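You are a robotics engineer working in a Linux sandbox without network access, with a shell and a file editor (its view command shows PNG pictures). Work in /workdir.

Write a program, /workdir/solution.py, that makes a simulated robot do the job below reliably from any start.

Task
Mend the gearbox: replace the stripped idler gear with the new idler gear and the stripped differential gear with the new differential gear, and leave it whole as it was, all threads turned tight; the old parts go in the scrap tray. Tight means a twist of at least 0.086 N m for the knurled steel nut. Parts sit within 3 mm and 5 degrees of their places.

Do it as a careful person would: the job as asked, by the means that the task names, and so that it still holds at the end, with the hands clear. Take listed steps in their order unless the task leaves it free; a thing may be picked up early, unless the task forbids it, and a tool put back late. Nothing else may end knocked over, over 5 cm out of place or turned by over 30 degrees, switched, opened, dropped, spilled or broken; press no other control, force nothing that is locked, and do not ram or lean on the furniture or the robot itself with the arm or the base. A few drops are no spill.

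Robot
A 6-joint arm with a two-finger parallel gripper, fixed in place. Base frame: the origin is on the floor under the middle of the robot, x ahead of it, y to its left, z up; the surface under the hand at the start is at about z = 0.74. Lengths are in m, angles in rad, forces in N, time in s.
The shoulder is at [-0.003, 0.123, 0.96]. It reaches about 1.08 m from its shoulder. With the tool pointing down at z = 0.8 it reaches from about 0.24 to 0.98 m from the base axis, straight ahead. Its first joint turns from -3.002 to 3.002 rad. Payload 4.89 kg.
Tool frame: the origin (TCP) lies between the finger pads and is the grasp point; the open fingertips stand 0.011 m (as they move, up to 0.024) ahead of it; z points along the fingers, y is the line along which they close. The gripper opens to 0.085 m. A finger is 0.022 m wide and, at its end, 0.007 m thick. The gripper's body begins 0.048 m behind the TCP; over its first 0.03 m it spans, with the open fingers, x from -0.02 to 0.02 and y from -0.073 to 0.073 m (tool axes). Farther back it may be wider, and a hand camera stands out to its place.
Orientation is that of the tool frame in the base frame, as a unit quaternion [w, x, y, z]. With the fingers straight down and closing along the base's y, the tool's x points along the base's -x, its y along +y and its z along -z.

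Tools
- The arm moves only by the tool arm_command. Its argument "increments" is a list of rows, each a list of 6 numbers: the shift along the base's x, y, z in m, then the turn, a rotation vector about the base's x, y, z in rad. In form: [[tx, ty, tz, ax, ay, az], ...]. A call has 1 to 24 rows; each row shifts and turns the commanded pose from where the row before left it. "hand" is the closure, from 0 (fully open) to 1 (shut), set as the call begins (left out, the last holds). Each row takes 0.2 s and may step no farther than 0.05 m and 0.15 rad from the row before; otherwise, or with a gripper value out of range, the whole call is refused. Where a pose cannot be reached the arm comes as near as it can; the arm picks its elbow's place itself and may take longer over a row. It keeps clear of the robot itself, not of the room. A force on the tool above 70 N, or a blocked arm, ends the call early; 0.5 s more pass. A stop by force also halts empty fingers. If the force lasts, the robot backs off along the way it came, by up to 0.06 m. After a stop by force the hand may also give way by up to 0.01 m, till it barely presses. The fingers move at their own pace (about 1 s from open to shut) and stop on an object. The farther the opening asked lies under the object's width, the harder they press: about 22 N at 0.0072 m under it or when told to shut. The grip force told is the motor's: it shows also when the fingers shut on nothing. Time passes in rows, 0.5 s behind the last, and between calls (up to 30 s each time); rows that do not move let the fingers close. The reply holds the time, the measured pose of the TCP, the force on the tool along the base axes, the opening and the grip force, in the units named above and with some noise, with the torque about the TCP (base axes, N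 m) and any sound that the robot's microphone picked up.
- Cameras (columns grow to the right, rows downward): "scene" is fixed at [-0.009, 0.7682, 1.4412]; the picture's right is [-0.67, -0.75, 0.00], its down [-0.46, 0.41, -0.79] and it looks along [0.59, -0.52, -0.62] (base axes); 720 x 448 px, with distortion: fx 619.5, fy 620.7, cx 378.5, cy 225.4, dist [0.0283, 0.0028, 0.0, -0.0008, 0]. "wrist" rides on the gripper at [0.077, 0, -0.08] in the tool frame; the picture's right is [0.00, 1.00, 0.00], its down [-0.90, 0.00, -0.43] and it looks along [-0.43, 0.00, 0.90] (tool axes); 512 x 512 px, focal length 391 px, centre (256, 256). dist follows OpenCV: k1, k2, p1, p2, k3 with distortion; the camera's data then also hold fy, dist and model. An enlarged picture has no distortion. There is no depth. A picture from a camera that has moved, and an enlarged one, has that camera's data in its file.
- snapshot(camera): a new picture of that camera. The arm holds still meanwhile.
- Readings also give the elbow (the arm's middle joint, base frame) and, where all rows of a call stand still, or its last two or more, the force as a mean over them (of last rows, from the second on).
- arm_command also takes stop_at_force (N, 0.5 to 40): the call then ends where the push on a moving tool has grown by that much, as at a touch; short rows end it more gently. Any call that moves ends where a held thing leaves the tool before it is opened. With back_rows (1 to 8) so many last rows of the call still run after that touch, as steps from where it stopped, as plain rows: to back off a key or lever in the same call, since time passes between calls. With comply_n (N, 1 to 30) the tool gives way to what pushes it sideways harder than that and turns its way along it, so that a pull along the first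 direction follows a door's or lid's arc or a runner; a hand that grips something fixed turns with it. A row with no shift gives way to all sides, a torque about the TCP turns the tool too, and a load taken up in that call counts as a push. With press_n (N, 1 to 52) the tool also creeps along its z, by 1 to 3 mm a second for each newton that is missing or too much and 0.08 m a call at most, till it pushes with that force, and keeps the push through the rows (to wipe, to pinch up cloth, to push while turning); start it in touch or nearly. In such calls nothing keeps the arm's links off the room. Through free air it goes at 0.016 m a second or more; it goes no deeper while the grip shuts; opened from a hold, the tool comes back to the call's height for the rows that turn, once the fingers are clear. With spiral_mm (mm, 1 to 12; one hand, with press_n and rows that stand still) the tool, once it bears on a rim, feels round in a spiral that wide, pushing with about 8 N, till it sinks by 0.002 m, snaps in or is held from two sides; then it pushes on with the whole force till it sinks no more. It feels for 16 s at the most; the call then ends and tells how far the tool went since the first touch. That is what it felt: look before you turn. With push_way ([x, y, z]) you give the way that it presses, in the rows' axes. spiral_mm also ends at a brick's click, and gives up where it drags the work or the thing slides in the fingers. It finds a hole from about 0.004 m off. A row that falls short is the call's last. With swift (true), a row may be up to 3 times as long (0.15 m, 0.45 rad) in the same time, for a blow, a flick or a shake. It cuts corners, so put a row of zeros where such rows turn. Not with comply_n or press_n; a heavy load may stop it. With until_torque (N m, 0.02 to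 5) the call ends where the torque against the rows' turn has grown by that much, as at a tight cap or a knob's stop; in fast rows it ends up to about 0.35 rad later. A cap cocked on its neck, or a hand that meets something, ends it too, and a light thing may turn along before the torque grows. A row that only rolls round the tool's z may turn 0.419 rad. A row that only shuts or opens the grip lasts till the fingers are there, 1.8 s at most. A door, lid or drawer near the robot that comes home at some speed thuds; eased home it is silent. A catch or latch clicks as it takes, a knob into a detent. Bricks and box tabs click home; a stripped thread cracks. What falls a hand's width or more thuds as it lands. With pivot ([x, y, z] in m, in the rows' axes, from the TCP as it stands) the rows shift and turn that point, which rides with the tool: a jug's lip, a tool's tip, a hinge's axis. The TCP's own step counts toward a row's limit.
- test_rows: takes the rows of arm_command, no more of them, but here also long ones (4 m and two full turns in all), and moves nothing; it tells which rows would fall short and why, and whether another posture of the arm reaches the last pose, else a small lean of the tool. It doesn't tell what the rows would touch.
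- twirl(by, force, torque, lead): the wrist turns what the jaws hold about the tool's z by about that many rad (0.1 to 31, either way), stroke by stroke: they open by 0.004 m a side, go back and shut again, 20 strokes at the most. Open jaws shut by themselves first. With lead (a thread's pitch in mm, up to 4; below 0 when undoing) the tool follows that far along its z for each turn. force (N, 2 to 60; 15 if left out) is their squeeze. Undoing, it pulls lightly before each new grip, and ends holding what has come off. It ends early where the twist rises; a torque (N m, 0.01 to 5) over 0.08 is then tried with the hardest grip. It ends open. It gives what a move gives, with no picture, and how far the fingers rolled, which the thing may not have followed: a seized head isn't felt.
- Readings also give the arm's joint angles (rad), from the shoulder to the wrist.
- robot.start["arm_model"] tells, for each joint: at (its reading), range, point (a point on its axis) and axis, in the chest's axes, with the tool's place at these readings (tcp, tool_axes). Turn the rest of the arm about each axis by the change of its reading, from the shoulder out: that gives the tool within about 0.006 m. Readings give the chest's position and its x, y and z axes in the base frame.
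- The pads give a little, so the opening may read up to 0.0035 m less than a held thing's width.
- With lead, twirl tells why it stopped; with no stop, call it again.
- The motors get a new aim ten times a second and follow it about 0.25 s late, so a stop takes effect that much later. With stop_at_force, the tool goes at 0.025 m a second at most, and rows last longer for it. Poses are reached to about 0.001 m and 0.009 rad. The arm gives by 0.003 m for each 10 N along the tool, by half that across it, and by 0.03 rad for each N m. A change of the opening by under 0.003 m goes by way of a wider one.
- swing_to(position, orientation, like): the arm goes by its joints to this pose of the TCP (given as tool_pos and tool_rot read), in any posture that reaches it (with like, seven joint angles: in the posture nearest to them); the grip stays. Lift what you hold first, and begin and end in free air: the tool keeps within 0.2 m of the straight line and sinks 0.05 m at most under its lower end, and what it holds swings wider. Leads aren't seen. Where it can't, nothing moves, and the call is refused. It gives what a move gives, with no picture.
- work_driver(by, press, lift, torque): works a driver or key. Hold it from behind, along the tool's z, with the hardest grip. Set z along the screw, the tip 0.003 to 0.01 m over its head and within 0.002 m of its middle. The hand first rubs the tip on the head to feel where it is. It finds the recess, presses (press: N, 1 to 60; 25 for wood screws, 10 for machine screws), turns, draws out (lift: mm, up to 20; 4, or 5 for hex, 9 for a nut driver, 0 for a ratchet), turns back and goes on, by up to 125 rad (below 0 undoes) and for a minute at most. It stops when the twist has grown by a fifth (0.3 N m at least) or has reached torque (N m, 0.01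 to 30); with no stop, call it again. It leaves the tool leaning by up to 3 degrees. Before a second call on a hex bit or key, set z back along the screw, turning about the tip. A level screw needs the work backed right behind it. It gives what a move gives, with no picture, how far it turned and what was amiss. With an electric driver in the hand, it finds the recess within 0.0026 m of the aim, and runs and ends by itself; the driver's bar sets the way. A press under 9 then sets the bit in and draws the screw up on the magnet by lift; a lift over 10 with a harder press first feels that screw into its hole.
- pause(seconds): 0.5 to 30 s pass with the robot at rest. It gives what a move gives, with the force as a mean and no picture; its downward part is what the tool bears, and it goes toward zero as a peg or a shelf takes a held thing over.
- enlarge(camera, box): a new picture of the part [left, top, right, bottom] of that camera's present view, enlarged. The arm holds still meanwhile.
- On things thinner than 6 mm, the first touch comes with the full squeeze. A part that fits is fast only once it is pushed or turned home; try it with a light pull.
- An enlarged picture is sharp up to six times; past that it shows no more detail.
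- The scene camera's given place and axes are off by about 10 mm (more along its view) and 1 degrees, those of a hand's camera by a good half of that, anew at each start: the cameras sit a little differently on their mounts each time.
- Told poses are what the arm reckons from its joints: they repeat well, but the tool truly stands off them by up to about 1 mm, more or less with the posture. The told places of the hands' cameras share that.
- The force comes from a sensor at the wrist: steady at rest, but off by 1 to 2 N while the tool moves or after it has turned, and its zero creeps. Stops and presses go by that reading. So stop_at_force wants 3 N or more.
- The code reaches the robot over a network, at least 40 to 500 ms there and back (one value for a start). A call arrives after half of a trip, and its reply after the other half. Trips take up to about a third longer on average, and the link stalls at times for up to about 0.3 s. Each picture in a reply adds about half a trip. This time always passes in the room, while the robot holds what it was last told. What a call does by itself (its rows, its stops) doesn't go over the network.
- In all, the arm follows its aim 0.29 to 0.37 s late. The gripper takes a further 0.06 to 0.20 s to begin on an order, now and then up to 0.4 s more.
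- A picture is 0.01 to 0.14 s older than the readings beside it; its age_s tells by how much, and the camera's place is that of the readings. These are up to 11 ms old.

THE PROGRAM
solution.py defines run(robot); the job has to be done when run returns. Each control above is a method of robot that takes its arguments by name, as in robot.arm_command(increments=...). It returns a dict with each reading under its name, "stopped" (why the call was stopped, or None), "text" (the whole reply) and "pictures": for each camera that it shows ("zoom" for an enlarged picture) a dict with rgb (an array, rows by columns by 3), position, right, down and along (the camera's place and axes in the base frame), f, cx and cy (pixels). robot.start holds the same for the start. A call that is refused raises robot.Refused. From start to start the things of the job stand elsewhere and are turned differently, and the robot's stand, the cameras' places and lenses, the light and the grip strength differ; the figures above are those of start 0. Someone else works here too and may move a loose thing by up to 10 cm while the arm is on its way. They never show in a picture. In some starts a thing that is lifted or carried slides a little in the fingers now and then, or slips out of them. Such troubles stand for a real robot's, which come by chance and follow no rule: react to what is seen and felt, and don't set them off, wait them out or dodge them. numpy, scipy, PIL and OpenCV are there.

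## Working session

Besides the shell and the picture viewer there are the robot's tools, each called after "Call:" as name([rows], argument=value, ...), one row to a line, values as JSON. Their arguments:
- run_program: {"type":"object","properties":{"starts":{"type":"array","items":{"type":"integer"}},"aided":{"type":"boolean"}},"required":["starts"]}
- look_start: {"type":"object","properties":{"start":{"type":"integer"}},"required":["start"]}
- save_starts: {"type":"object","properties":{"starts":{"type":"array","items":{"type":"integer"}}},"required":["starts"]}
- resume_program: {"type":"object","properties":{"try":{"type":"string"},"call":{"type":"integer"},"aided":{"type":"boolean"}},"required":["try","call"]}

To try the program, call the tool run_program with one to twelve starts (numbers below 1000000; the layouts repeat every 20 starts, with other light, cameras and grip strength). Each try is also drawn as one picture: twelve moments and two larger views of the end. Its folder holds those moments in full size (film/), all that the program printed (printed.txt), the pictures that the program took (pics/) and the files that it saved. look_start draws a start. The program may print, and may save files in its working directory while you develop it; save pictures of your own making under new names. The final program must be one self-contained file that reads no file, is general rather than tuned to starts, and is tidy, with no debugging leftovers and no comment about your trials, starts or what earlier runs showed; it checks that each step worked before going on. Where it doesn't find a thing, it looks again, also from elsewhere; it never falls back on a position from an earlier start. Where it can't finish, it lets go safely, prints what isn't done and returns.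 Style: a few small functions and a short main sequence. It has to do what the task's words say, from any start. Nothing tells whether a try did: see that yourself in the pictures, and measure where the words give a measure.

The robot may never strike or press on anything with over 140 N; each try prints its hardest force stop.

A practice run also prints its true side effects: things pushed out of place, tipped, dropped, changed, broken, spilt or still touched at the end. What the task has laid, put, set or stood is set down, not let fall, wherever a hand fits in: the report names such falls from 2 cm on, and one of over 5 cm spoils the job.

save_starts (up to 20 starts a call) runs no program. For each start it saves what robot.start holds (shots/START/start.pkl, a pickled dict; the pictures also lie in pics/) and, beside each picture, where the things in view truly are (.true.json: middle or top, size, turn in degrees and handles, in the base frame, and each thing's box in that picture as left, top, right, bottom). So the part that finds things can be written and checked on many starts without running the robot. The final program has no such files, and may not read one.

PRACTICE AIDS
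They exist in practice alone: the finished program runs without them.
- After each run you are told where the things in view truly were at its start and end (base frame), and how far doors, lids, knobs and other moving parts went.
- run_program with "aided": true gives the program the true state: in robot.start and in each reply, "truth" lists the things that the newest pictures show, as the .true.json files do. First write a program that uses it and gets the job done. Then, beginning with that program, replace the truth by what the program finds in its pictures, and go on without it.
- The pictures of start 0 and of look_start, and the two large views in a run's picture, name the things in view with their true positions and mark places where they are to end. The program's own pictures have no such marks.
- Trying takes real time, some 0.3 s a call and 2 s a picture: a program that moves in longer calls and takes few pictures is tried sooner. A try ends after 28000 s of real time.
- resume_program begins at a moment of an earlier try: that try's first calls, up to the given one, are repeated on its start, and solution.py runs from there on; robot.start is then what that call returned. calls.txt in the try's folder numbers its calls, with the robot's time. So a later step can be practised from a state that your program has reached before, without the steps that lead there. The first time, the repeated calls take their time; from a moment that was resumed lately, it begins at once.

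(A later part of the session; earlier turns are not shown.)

View /workdir/v/scenes0.jpg

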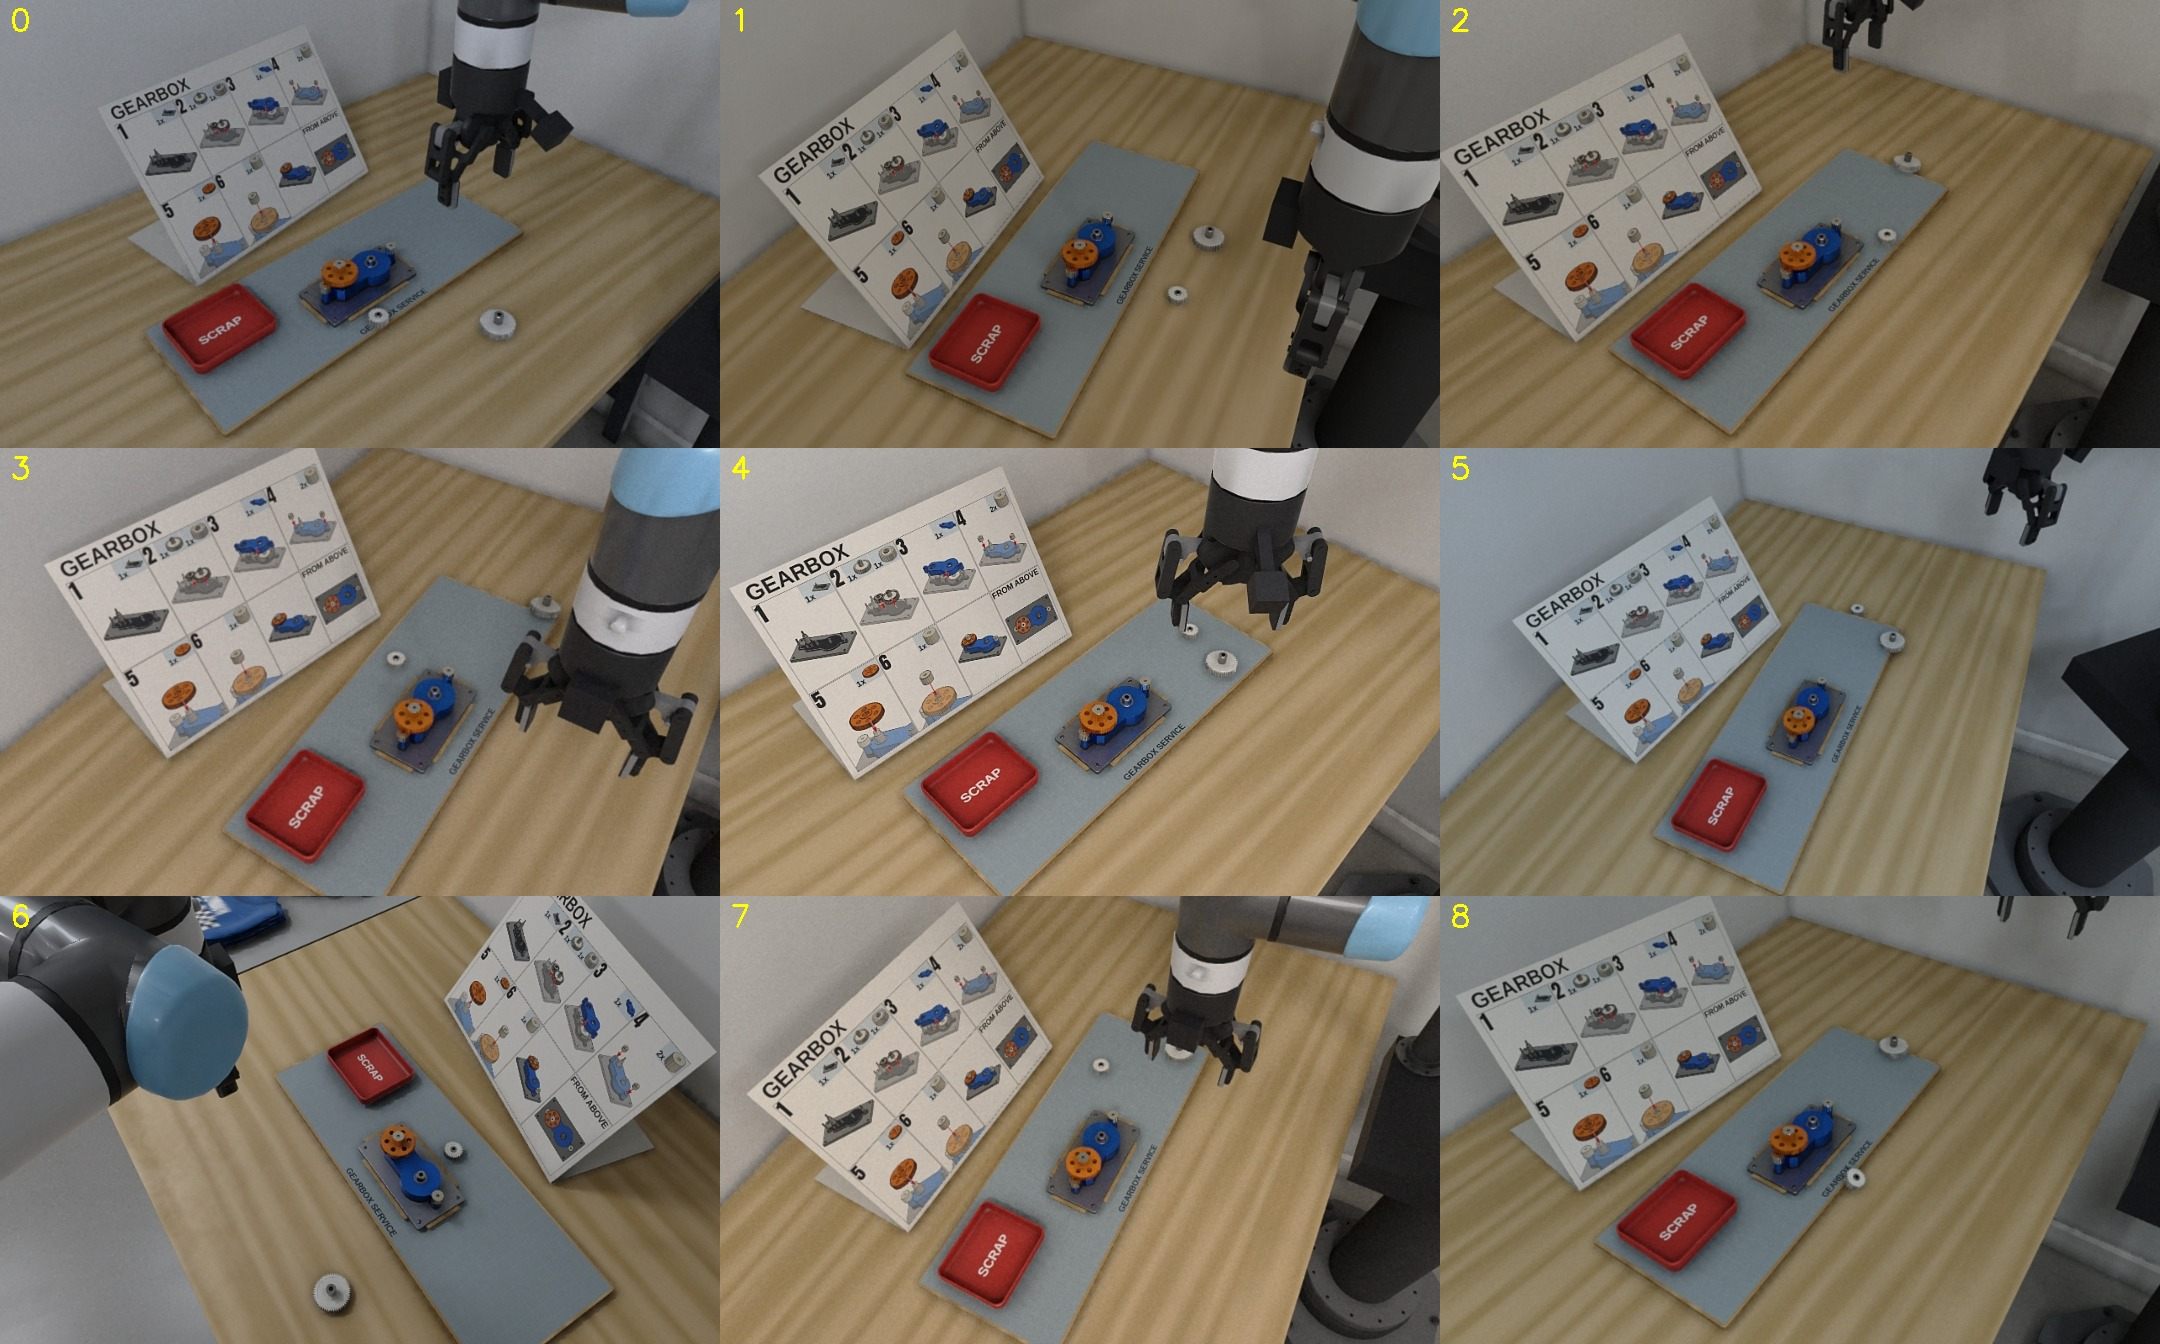

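View /workdir/v/scenes9.jpg

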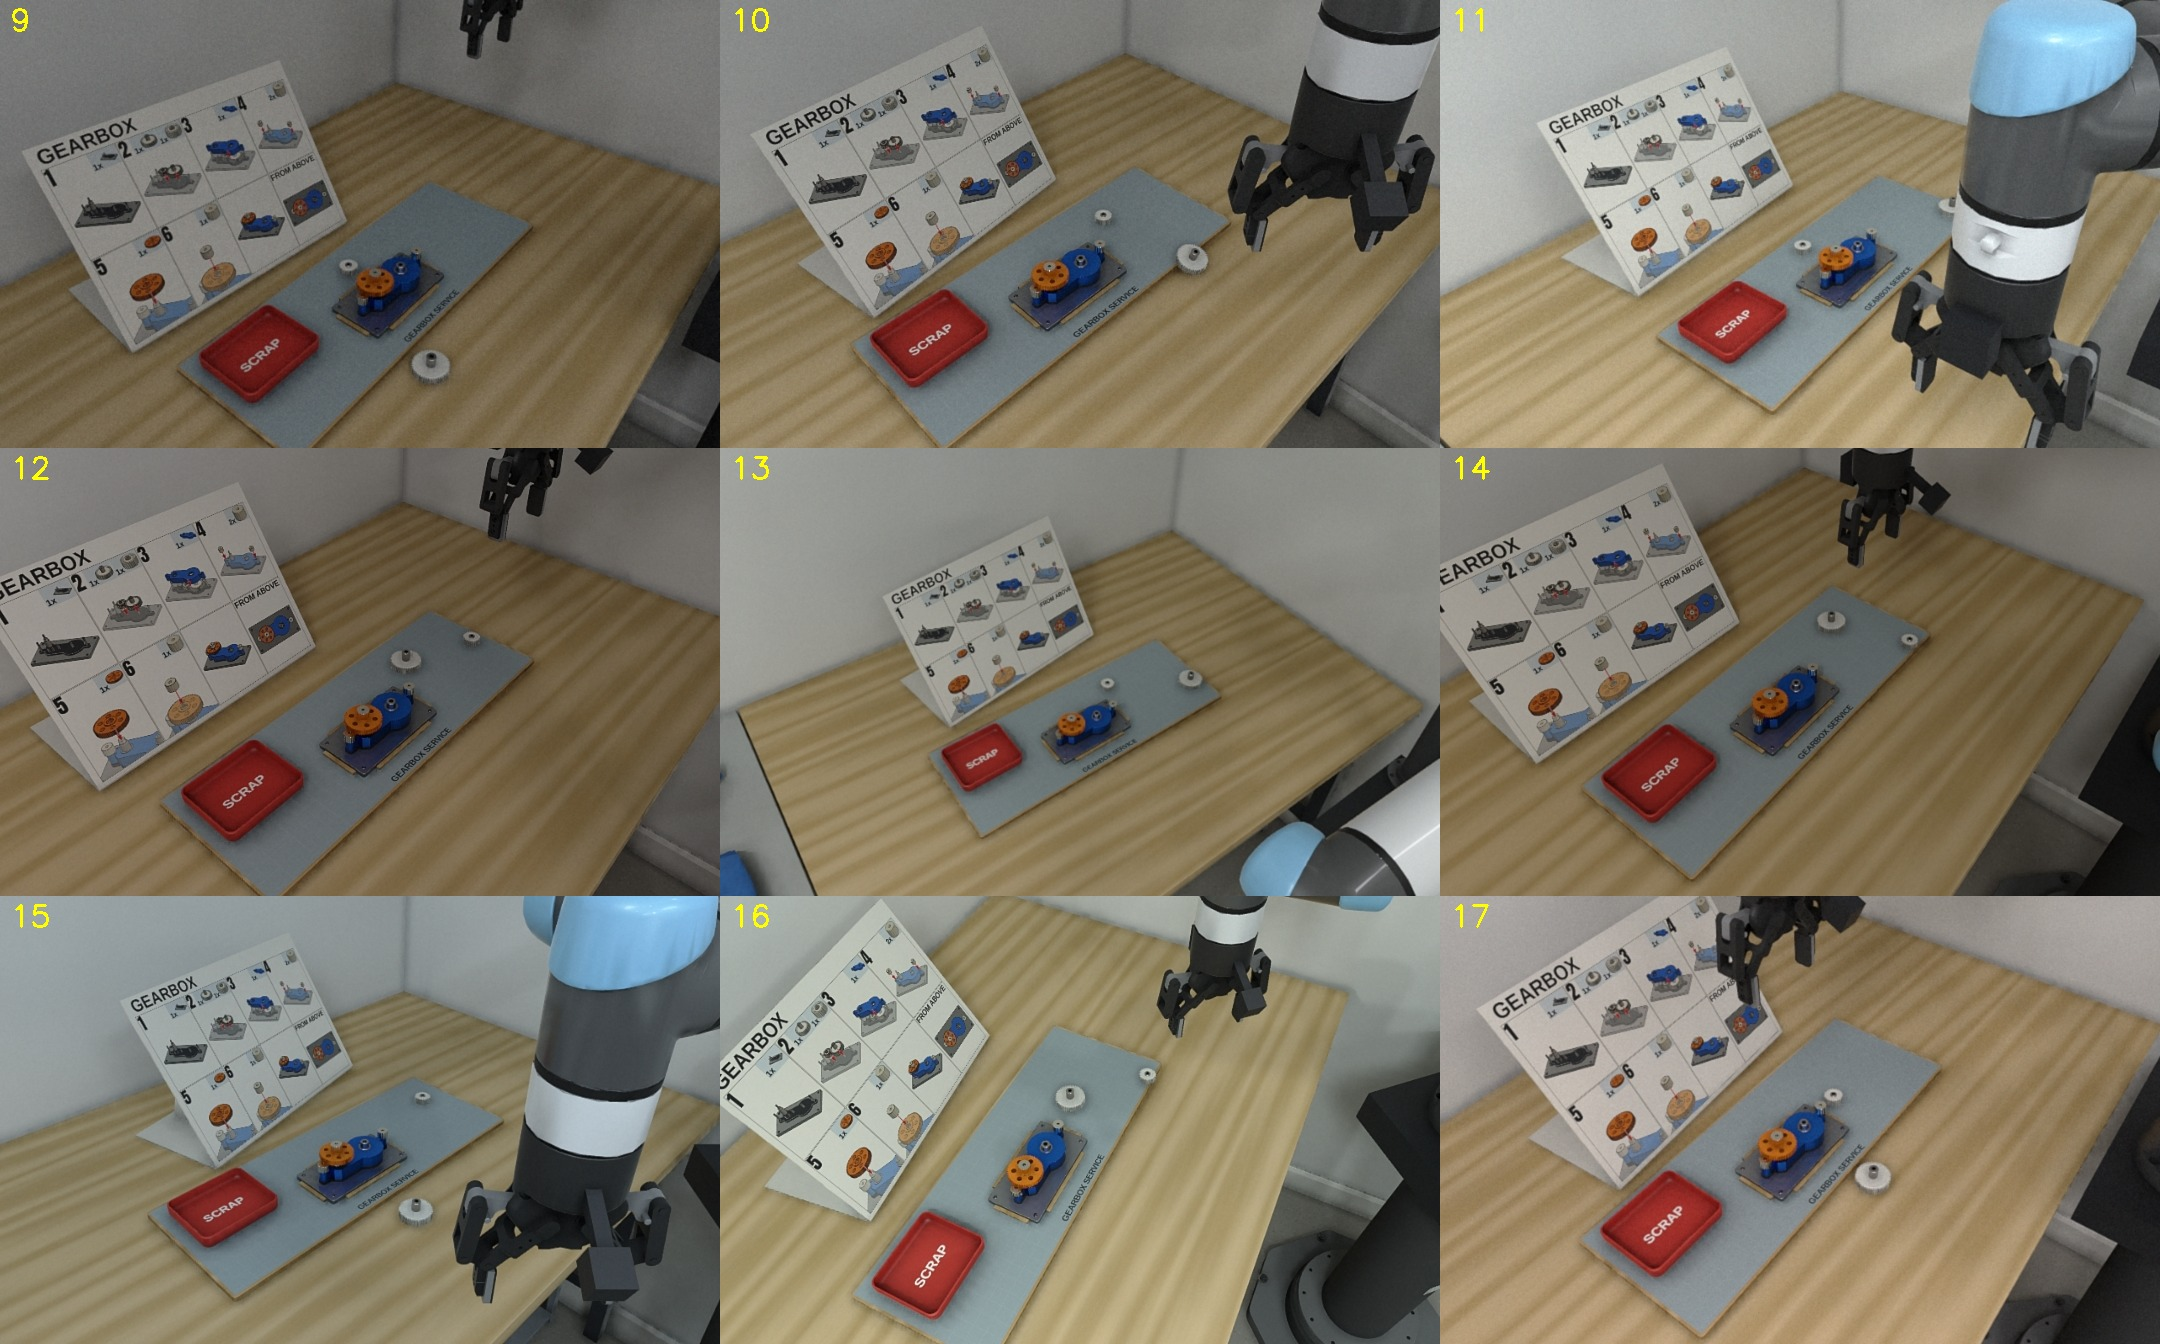

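View /workdir/v/wrists.jpg

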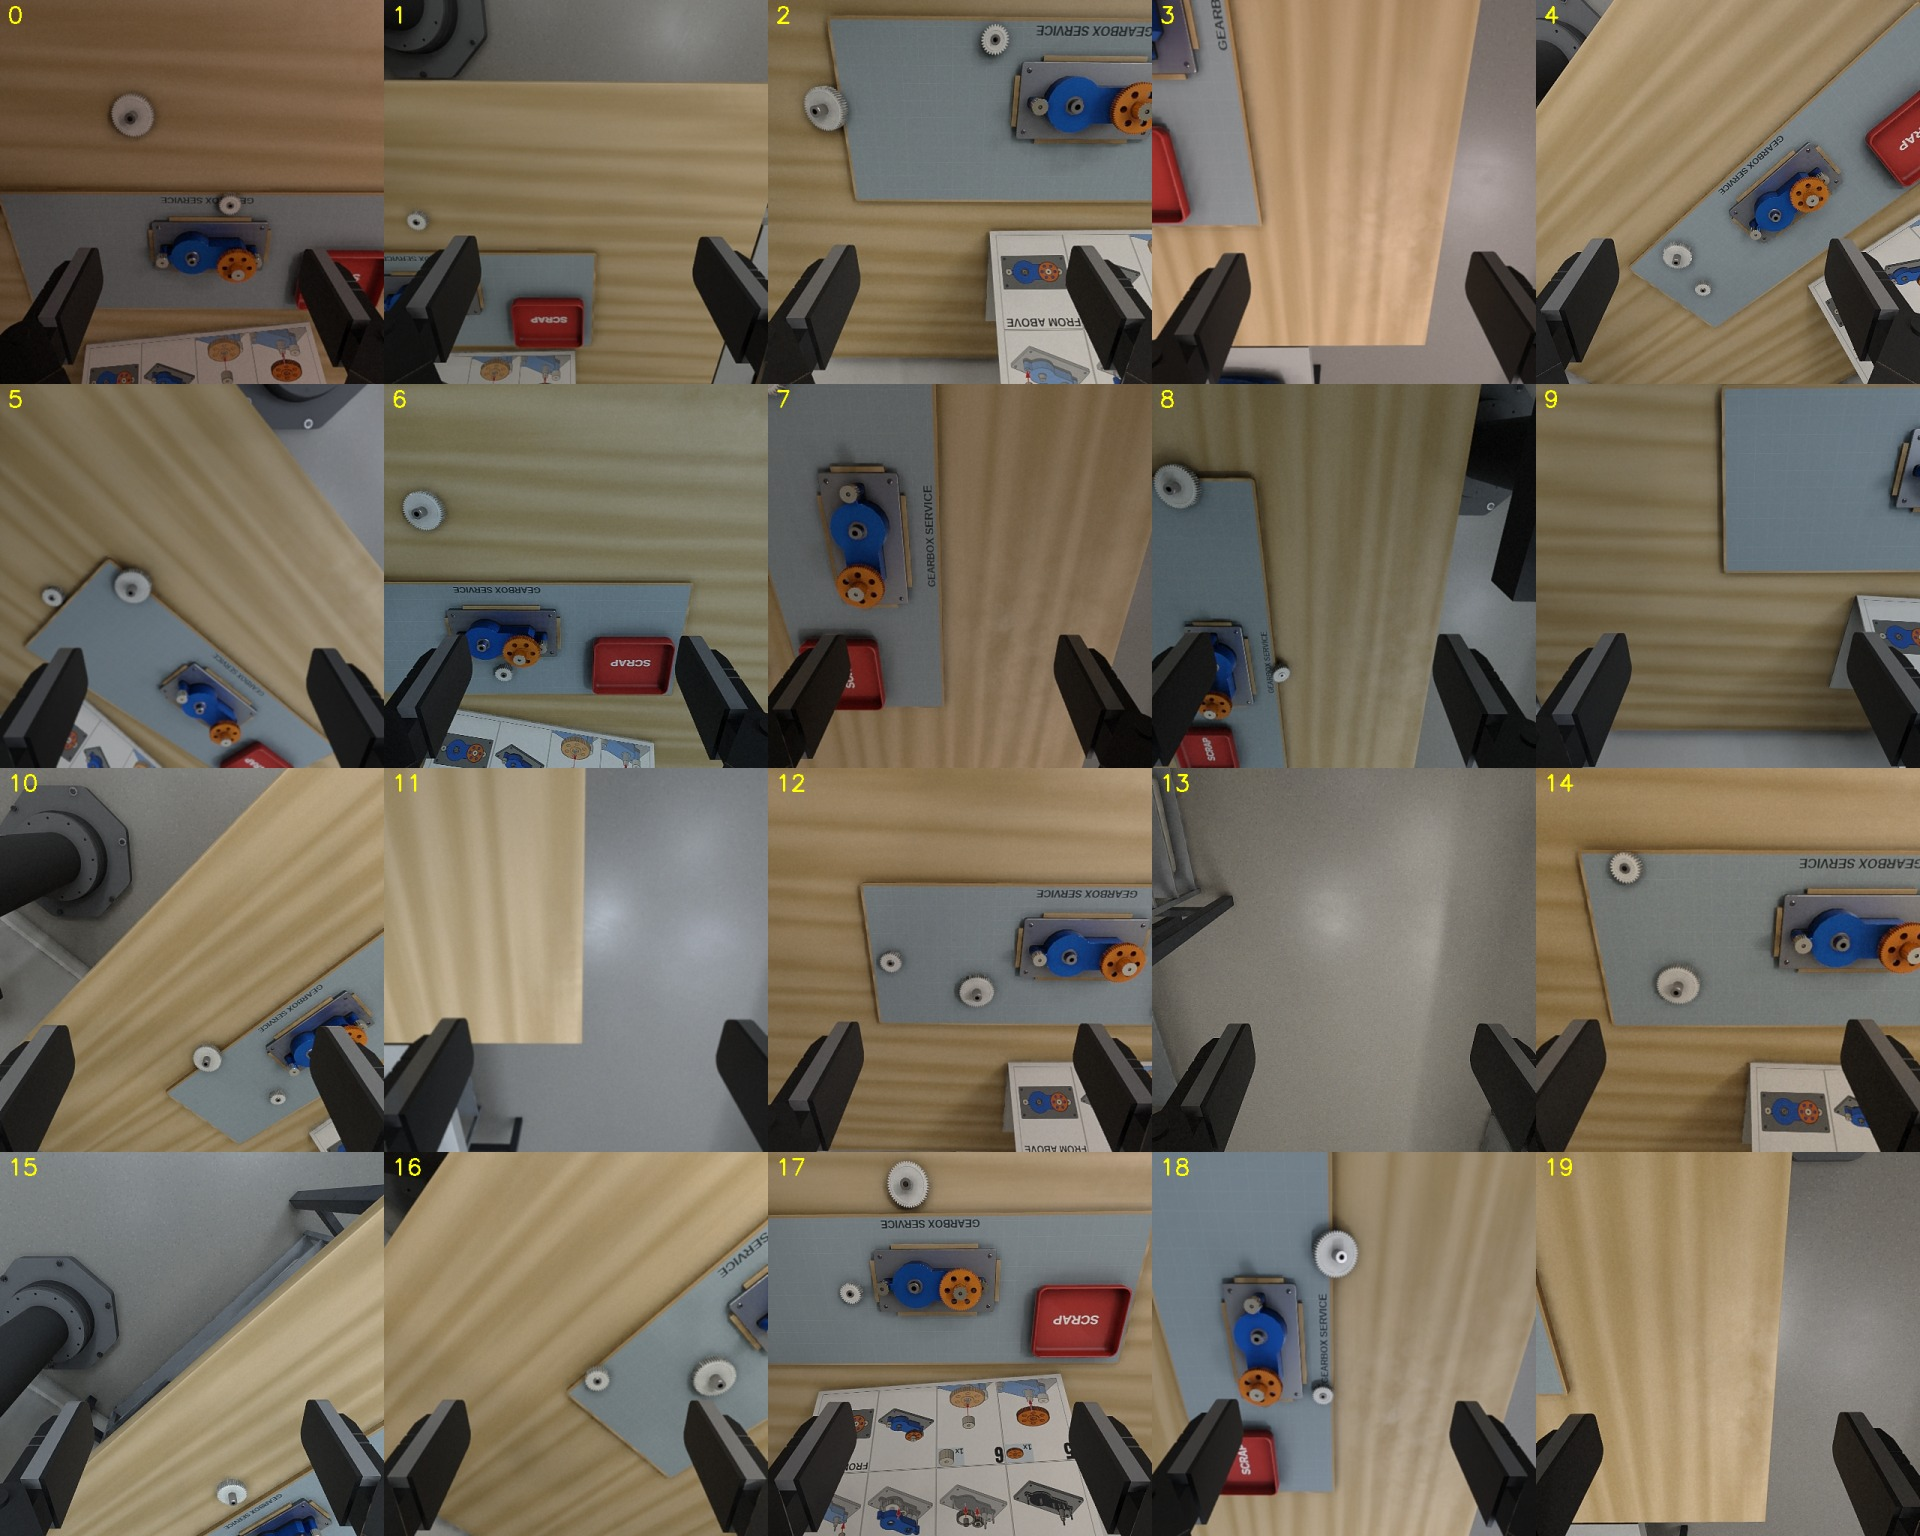

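```bash
cd /workdir; cat > solution.py <<'E'
import numpy as np, cv2, pickle
from scipy.spatial.transform import Rotation as Rot
def R_of(r):
    w,x,y,z=r['tool_rot']; return Rot.from_quat([x,y,z,w])
def down(yaw,pitch=0):
    return Rot.from_euler('z',yaw)*Rot.from_euler('y',np.pi+pitch)
class A:
    def __init__(s,robot): s.r=robot; s.last=robot.start; s.p=np.array(s.last['tool_pos']); s.R=R_of(s.last)
    def go(s,p,R,**k):
        d=np.array(p)-s.p; w=(R*s.R.inv()).as_rotvec()
        n=int(max(1,np.ceil(np.linalg.norm(d)/.045),np.ceil(np.linalg.norm(w)/.14)))
        rows=[list(np.r_[d,w]/n)]*n
        while rows:
            s.last=s.r.arm_command(increments=rows[:24],**k); rows=rows[24:]
        s.p=np.array(p,float); s.R=R
        print(s.last['text']); print(list(s.last.keys()), list(s.last['pictures']))
def run(robot):
    a=A(robot)
    for b in ([95,60,245,210],[190,20,340,170],[140,150,290,300],[240,90,390,240],[300,230,420,330]):
        r=robot.enlarge(camera='scene',box=b); print(r['text']); print({k:(v if k!='rgb' else v.shape) for k,v in r['pictures']['zoom'].items()})
    a.go([.55,.319,.88],down(0))
    r=robot.snapshot(camera='wrist'); print(r['text'])
    r=robot.enlarge(camera='wrist',box=[100,100,412,412]); print(r['text']); print({k:(v if k!='rgb' else v.shape) for k,v in r['pictures']['zoom'].items()})
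    a.go([.50,.319,.82],down(0,-.6))
    r=robot.snapshot(camera='wrist')
    a.go([.55,.319,.88],down(0))
    a.go([.62,.319,.88],down(0,.44))
    r=robot.snapshot(camera='wrist')
    r=robot.enlarge(camera='wrist',box=[100,100,412,412])
    a.go([.347,.22,.88],down(0))
    a.go([.347,.22,.79],down(0))
    r=robot.snapshot(camera='wrist')
    a.go([.347,.22,.88],down(0))
    a.go([.468,.348,.88],down(0))
    a.go([.468,.348,.80],down(0))
    r=robot.snapshot(camera='wrist')
    a.go([.468,.348,.88],down(0))
E
```

```text
(no output)
```

Call:
run_program(starts=[0], aided=true)

```text
start 0: the program ran to its end; ended at 25 s after 22 calls; force stops 0; side effects: none; picture: runs/002_start0/film.png
truly, at the start (base frame, m): idler gear middle [0.468, 0.348, 0.756], turned -77.0 degrees; differential gear middle [0.347, 0.22, 0.754], turned -14.0 degrees; gearbox cover middle [0.544, 0.319, 0.772], turned -90.0 degrees; spur gear middle [0.544, 0.357, 0.8], turned -90.0 degrees; knurled steel nut middle [0.544, 0.385, 0.787], turned -90.0 degrees; knurled steel nut middle [0.544, 0.253, 0.787], turned -90.0 degrees; knurled steel nut middle [0.544, 0.357, 0.811], turned -90.0 degrees; stripped differential gear middle [0.544, 0.295, 0.777], turned -90.0 degrees; scrap top [0.604, 0.531, 0.753], turned -90.0 degrees; gearbox case middle [0.544, 0.321, 0.782], turned -90.0 degrees; gearbox board middle [0.569, 0.316, 0.747], turned -90.0 degrees; scrap tray middle [0.604, 0.531, 0.76], turned -90.0 degrees
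truly, at the end (base frame, m): idler gear middle [0.468, 0.348, 0.756], turned -77.0 degrees; differential gear middle [0.347, 0.22, 0.754], turned -14.0 degrees; gearbox cover middle [0.544, 0.319, 0.772], turned -90.0 degrees; spur gear middle [0.544, 0.357, 0.8], turned -90.0 degrees; knurled steel nut middle [0.544, 0.385, 0.787], turned -90.0 degrees; knurled steel nut middle [0.544, 0.253, 0.787], turned -90.0 degrees; knurled steel nut middle [0.544, 0.357, 0.811], turned -90.0 degrees; stripped differential gear middle [0.544, 0.295, 0.777], turned -90.0 degrees; scrap top [0.604, 0.531, 0.753], turned -90.0 degrees; gearbox case middle [0.544, 0.321, 0.782], turned -90.0 degrees; gearbox board middle [0.569, 0.316, 0.747], turned -90.0 degrees; scrap tray middle [0.604, 0.531, 0.76], turned -90.0 degrees; gearbox leaflet middle [0.844, 0.314, 0.873], turned -81.0 degrees
, -0.136, 0.0, 2.429, 2.293, 1.573, 0.276]
elbow: [0.003, -0.0091, 1.3809]
joints allow a turn about the tool's z of: [2.793, -3.316]
chest position: [0.0001, -0.0, 0.9599]
chest axes: [[1.0, 0.0, 0.0], [0.0, 1.0, 0.0], [0.0, 0.0, 1.0]]
['stopped', 'text', 'clock', 'tool_pos', 'tool_rot', 'contact_force', 'ft_torque', 'finger_gap', 'grip_force', 'joint angles', 'elbow', "joints allow a turn about the tool's z of", 'chest position', 'chest axes', 'truth', 'pictures'] []
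clock: 21.4
tool_pos: [0.4683, 0.3485, 0.8796]
tool_rot: [-0.002, 0.001, 1.0, -0.003]
contact_force: [-0.3, -0.2, -0.4]
ft_torque: [0.01, -0.05, 0.01]
finger_gap: 0.0853
grip_force: 0.0
joint angles: [0.456, 0.278, 0.0, 1.974, 2.246, 1.574, 0.457]
elbow: [0.1608, 0.0578, 1.369]
joints allow a turn about the tool's z of: [2.618, -3.491]
chest position: [0.0002, 0.0001, 0.9599]
chest axes: [[1.0, 0.0, 0.0], [0.0, 1.0, 0.0], [0.0, 0.0, 1.0]]
['stopped', 'text', 'clock', 'tool_pos', 'tool_rot', 'contact_force', 'ft_torque', 'finger_gap', 'grip_force', 'joint angles', 'elbow', "joints allow a turn about the tool's z of", 'chest position', 'chest axes', 'truth', 'pictures'] []
clock: 22.9
tool_pos: [0.4685, 0.3482, 0.8004]
tool_rot: [-0.001, 0.001, 1.0, -0.001]
contact_force: [0.1, 0.0, -0.2]
ft_torque: [-0.01, 0.02, 0.0]
finger_gap: 0.0853
grip_force: 0.1
joint angles: [0.454, 0.422, 0.0, 2.04, 2.461, 1.573, 0.456]
elbow: [0.2132, 0.0828, 1.348]
joints allow a turn about the tool's z of: [2.618, -3.491]
chest position: [0.0001, -0.0, 0.9599]
chest axes: [[1.0, 0.0, 0.0], [0.0, 1.0, 0.0], [0.0, 0.0, 1.0]]
['stopped', 'text', 'clock', 'tool_pos', 'tool_rot', 'contact_force', 'ft_torque', 'finger_gap', 'grip_force', 'joint angles', 'elbow', "joints allow a turn about the tool's z of", 'chest position', 'chest axes', 'truth', 'pictures'] []
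clock: 24.9
tool_pos: [0.4682, 0.3482, 0.8801]
tool_rot: [0.0, 0.001, 1.0, -0.001]
contact_force: [0.4, -0.3, -0.5]
ft_torque: [0.02, 0.06, -0.01]
finger_gap: 0.0853
grip_force: 0.0
joint angles: [0.454, 0.274, 0.0, 1.977, 2.253, 1.573, 0.456]
elbow: [0.16, 0.057, 1.3689]
joints allow a turn about the tool's z of: [2.618, -3.491]
chest position: [0.0001, -0.0, 0.9599]
chest axes: [[1.0, 0.0, 0.0], [0.0, 1.0, 0.0], [0.0, 0.0, 1.0]]
['stopped', 'text', 'clock', 'tool_pos', 'tool_rot', 'contact_force', 'ft_torque', 'finger_gap', 'grip_force', 'joint angles', 'elbow', "joints allow a turn about the tool's z of", 'chest position', 'chest axes', 'truth', 'pictures'] []
```

```bash
cd /workdir; ls -R runs/002_start0; cat runs/002_start0/calls.txt; head -c 5000 runs/002_start0/printed.txt
```

```text
runs/002_start0:
calls.txt
film
film.png
pics
printed.txt
solution.py

runs/002_start0/film:
00_0s.png
01_0s.png
02_5s.png
03_5s.png
04_11s.png
05_11s.png
06_16s.png
07_16s.png
08_21s.png
09_21s.png
10_25s.png
11_25s.png

runs/002_start0/pics:
000_scene.json
000_scene.png
000_wrist.json
000_wrist.png
001_zoom.json
001_zoom.png
002_zoom.json
002_zoom.png
003_zoom.json
003_zoom.png
004_zoom.json
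004_zoom.png
005_zoom.json
005_zoom.png
007_wrist.json
007_wrist.png
009_zoom.json
009_zoom.png
011_wrist.json
011_wrist.png
015_wrist.json
015_wrist.png
016_zoom.json
016_zoom.png
020_wrist.json
020_wrist.png
025_wrist.json
025_wrist.png
1 0.2 s enlarge
2 0.8 s enlarge
3 1.3 s enlarge
4 1.8 s enlarge
5 2.4 s enlarge
6 4.8 s arm_command
7 5.2 s snapshot
8 5.8 s enlarge
9 8.0 s arm_command
10 8.4 s snapshot
11 10.6 s arm_command
12 12.5 s arm_command
13 12.8 s snapshot
14 13.4 s enlarge
15 16.1 s arm_command
16 17.5 s arm_command
17 17.9 s snapshot
18 19.5 s arm_command
19 21.4 s arm_command
20 22.9 s arm_command
21 23.3 s snapshot
22 24.9 s arm_command
3.02 times; it has an f, cx and cy of its own
{'position': array([-0.009 ,  0.7682,  1.4412]), 'right': array([-0.6666, -0.7454,  0.    ]), 'down': array([-0.4614,  0.4126, -0.7854]), 'along': array([ 0.5854, -0.5235, -0.619 ]), 'f': 1868.0, 'cx': 984.7, 'cy': 495.9, 'age_s': 0.039, 'rgb': (450, 720, 3)}
3.02 times; it has an f, cx and cy of its own
{'position': array([-0.009 ,  0.7682,  1.4412]), 'right': array([-0.6666, -0.7454,  0.    ]), 'down': array([-0.4614,  0.4126, -0.7854]), 'along': array([ 0.5854, -0.5235, -0.619 ]), 'f': 1868.0, 'cx': 700.9, 'cy': 616.1, 'age_s': 0.048, 'rgb': (450, 720, 3)}
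3.01 times; it has an f, cx and cy of its own
{'position': array([-0.009 ,  0.7682,  1.4412]), 'right': array([-0.6666, -0.7454,  0.    ]), 'down': array([-0.4614,  0.4126, -0.7854]), 'along': array([ 0.5854, -0.5235, -0.619 ]), 'f': 1864.8, 'cx': 850.0, 'cy': 226.0, 'age_s': 0.034, 'rgb': (450, 720, 3)}
3.01 times; it has an f, cx and cy of its own
{'position': array([-0.009 ,  0.7682,  1.4412]), 'right': array([-0.6666, -0.7454,  0.    ]), 'down': array([-0.4614,  0.4126, -0.7854]), 'along': array([ 0.5854, -0.5235, -0.619 ]), 'f': 1864.8, 'cx': 550.6, 'cy': 406.0, 'age_s': 0.046, 'rgb': (450, 720, 3)}
4.51 times; it has an f, cx and cy of its own
{'position': array([-0.009 ,  0.7682,  1.4412]), 'right': array([-0.6666, -0.7454,  0.    ]), 'down': array([-0.4614,  0.4126, -0.7854]), 'along': array([ 0.5854, -0.5235, -0.619 ]), 'f': 2794.8, 'cx': 443.2, 'cy': -20.9, 'age_s': 0.019, 'rgb': (450, 720, 3)}
clock: 4.8
tool_pos: [0.5503, 0.3192, 0.8798]
tool_rot: [-0.001, 0.0, 1.0, -0.002]
contact_force: [0.0, 0.4, 0.4]
ft_torque: [-0.08, -0.02, 0.02]
finger_gap: 0.0853
grip_force: 0.2
joint angles: [0.347, 0.375, 0.0, 1.834, 2.206, 1.574, 0.347]
elbow: [0.2039, 0.0588, 1.3561]
joints allow a turn about the tool's z of: [2.618, -3.316]
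chest position: [0.0002, -0.0, 0.9599]
chest axes: [[1.0, 0.0, 0.0], [0.0, 1.0, 0.0], [0.0, 0.0, 1.0]]
['stopped', 'text', 'clock', 'tool_pos', 'tool_rot', 'contact_force', 'ft_torque', 'finger_gap', 'grip_force', 'joint angles', 'elbow', "joints allow a turn about the tool's z of", 'chest position', 'chest axes', 'truth', 'pictures'] []
taken
1.64 times; it has an f, cx and cy of its own
{'position': array([0.4729, 0.3194, 0.9595]), 'right': array([-0.001,  1.   , -0.003]), 'down': array([0.9022, 0.0023, 0.4314]), 'along': array([ 0.4314, -0.0023, -0.9022]), 'f': 642.1, 'cx': 256.0, 'cy': 256.0, 'age_s': 0.03, 'rgb': (512, 512, 3)}
clock: 8.0
tool_pos: [0.5006, 0.3185, 0.8201]
tool_rot: [0.295, 0.0, 0.956, 0.001]
contact_force: [0.2, -1.2, 2.0]
ft_torque: [0.13, 0.17, 0.11]
finger_gap: 0.0853
grip_force: 0.1
joint angles: [0.497, 0.483, 0.0, 2.304, 3.328, 1.84, 0.421]
elbow: [0.2302, 0.1001, 1.3361]
joints allow a turn about the tool's z of: [2.618, -3.491]
chest position: [0.0001, -0.0, 0.9599]
chest axes: [[1.0, 0.0, 0.0], [0.0, 1.0, 0.0], [0.0, 0.0, 1.0]]
['stopped', 'text', 'clock', 'tool_pos', 'tool_rot', 'contact_force', 'ft_torque', 'finger_gap', 'grip_force', 'joint angles', 'elbow', "joints allow a turn about the tool's z of", 'chest position', 'chest axes', 'truth', 'pictures'] []
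clock: 10.6
tool_pos: [0.5499, 0.3192, 0.8801]
tool_rot: [-0.001, -0.002, 1.0, 0.0]
contact_force: [0.1, 0.1, -0.4]
ft_torque: [-0.04, 0.04, -0.01]
finger_gap: 0.0853
grip_force: 0.1
joint angles: [0.346, 0.372, 0.0, 1.836, 2.208, 1.569, 0.342]
elbow: [0.2029, 0.059, 1.3558]
joints allow a turn about the tool's z of: [2.618, -3.316]
chest position: [0.0001, -0.0, 0.9599]
chest axes: [[1.0, -0.0001, 0.0], [0.0001, 1.0, 0.0], [0.0, 0.0, 1.0]]
['stopped', 'text', 'clock', 'tool_pos', 'tool_rot', 'contact_force', 'ft_torque', 'finger_gap', 'grip_force', 'joint angles', 'elbow', "joints allow a turn about the tool's z of", 'chest position', 'chest axes', 'truth', 'pictures'] []
clock: 12.5
tool_pos: [0.6203, 0.319, 0.8796]
tool_rot: [-0.218, -0.001, 0.976, 0.001]
contact_force: [-0.4, 0.6, -1.1]
ft_torque: [-0.09, 0.02, 0.05]
finger_gap: 0.0853
grip_force: 0.0
joint angles: [0.265, 0.688, 0.0, 1.272, 1.534, 1.457, 0.239]
elbow: [0.3181, 0.077, 1.289]
joints allow a turn about the tool's z of: [2.793, -3.142]
chest position: [0.0002, -0.0, 0.9599]
chest axes: [[1.0, -0.0001, -0.0001], [0.0001, 1.0, 0.0], [0.0001, 0.0, 1.0]]
['stopped', 'text', 'clock', 'tool_pos', 'tool_rot', 'contact_force', 'ft_torque', 'finger_gap', 'grip_force', 'joint angles', 'elbow', "joints allow a turn about the tool's z of", 'chest position', 'chest axes', 'truth', 'pictures'] []
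clock: 16.1
tool_pos: [0.3473, 0.2205, 0.8795]
tool_rot: [0.001, 0.001, 1.0, 0.0]
contact_force: [0.0, 0.0, 0.3]
ft_torque: [-0.03, 0.02, 0.01]
finger_gap: 0.0853
grip_force: 0.1
joint angles: [0.276, -0.134, 0.0, 2.429, 2.297, 1.573, 0.278]
elbow: [0.003, -0.0091, 1.381]
joints allow a turn about the tool's z of: [2.793, -3.316]
chest position: [-0.0, -0.0, 0.9599]
chest axes: [[1.0, 0.0, 0.0], [0.0, 1.0, 0.0], [0.0, 0.0, 1.0]]
['stopped', 'text
```

```bash
cd /workdir; cat > m.py <<'E'
import sys,cv2,numpy as np
# m.py out cols scale files...
out,cols,sc=sys.argv[1],int(sys.argv[2]),float(sys.argv[3])
fs=sys.argv[4:]
ims=[cv2.imread(f) for f in fs]
ims=[cv2.resize(i,None,fx=sc,fy=sc,interpolation=cv2.INTER_CUBIC if sc>1 else cv2.INTER_AREA) for i in ims]
H=max(i.shape[0] for i in ims);W=max(i.shape[1] for i in ims)
rows=(len(ims)+cols-1)//cols
M=np.zeros((rows*H,cols*W,3),np.uint8)
for k,(i,f) in enumerate(zip(ims,fs)):
    i=(255*(i/255.)**.75).astype(np.uint8)
    cv2.putText(i,f.split('/')[-1][:-4],(5,18),0,.6,(0,255,255),1)
    M[k//cols*H:k//cols*H+i.shape[0],k%cols*W:k%cols*W+i.shape[1]]=i
cv2.imwrite(out,M,[1,92])
E
P=runs/002_start0/pics; python3 m.py v/a.jpg 2 1.3 $P/00[1-4]_zoom.png;  python3 m.py v/b.jpg 3 1.3 $P/009_zoom.png $P/011_wrist.png $P/016_zoom.png $P/020_wrist.png $P/025_wrist.png $P/007_wrist.png
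```

```text
(no output)
```

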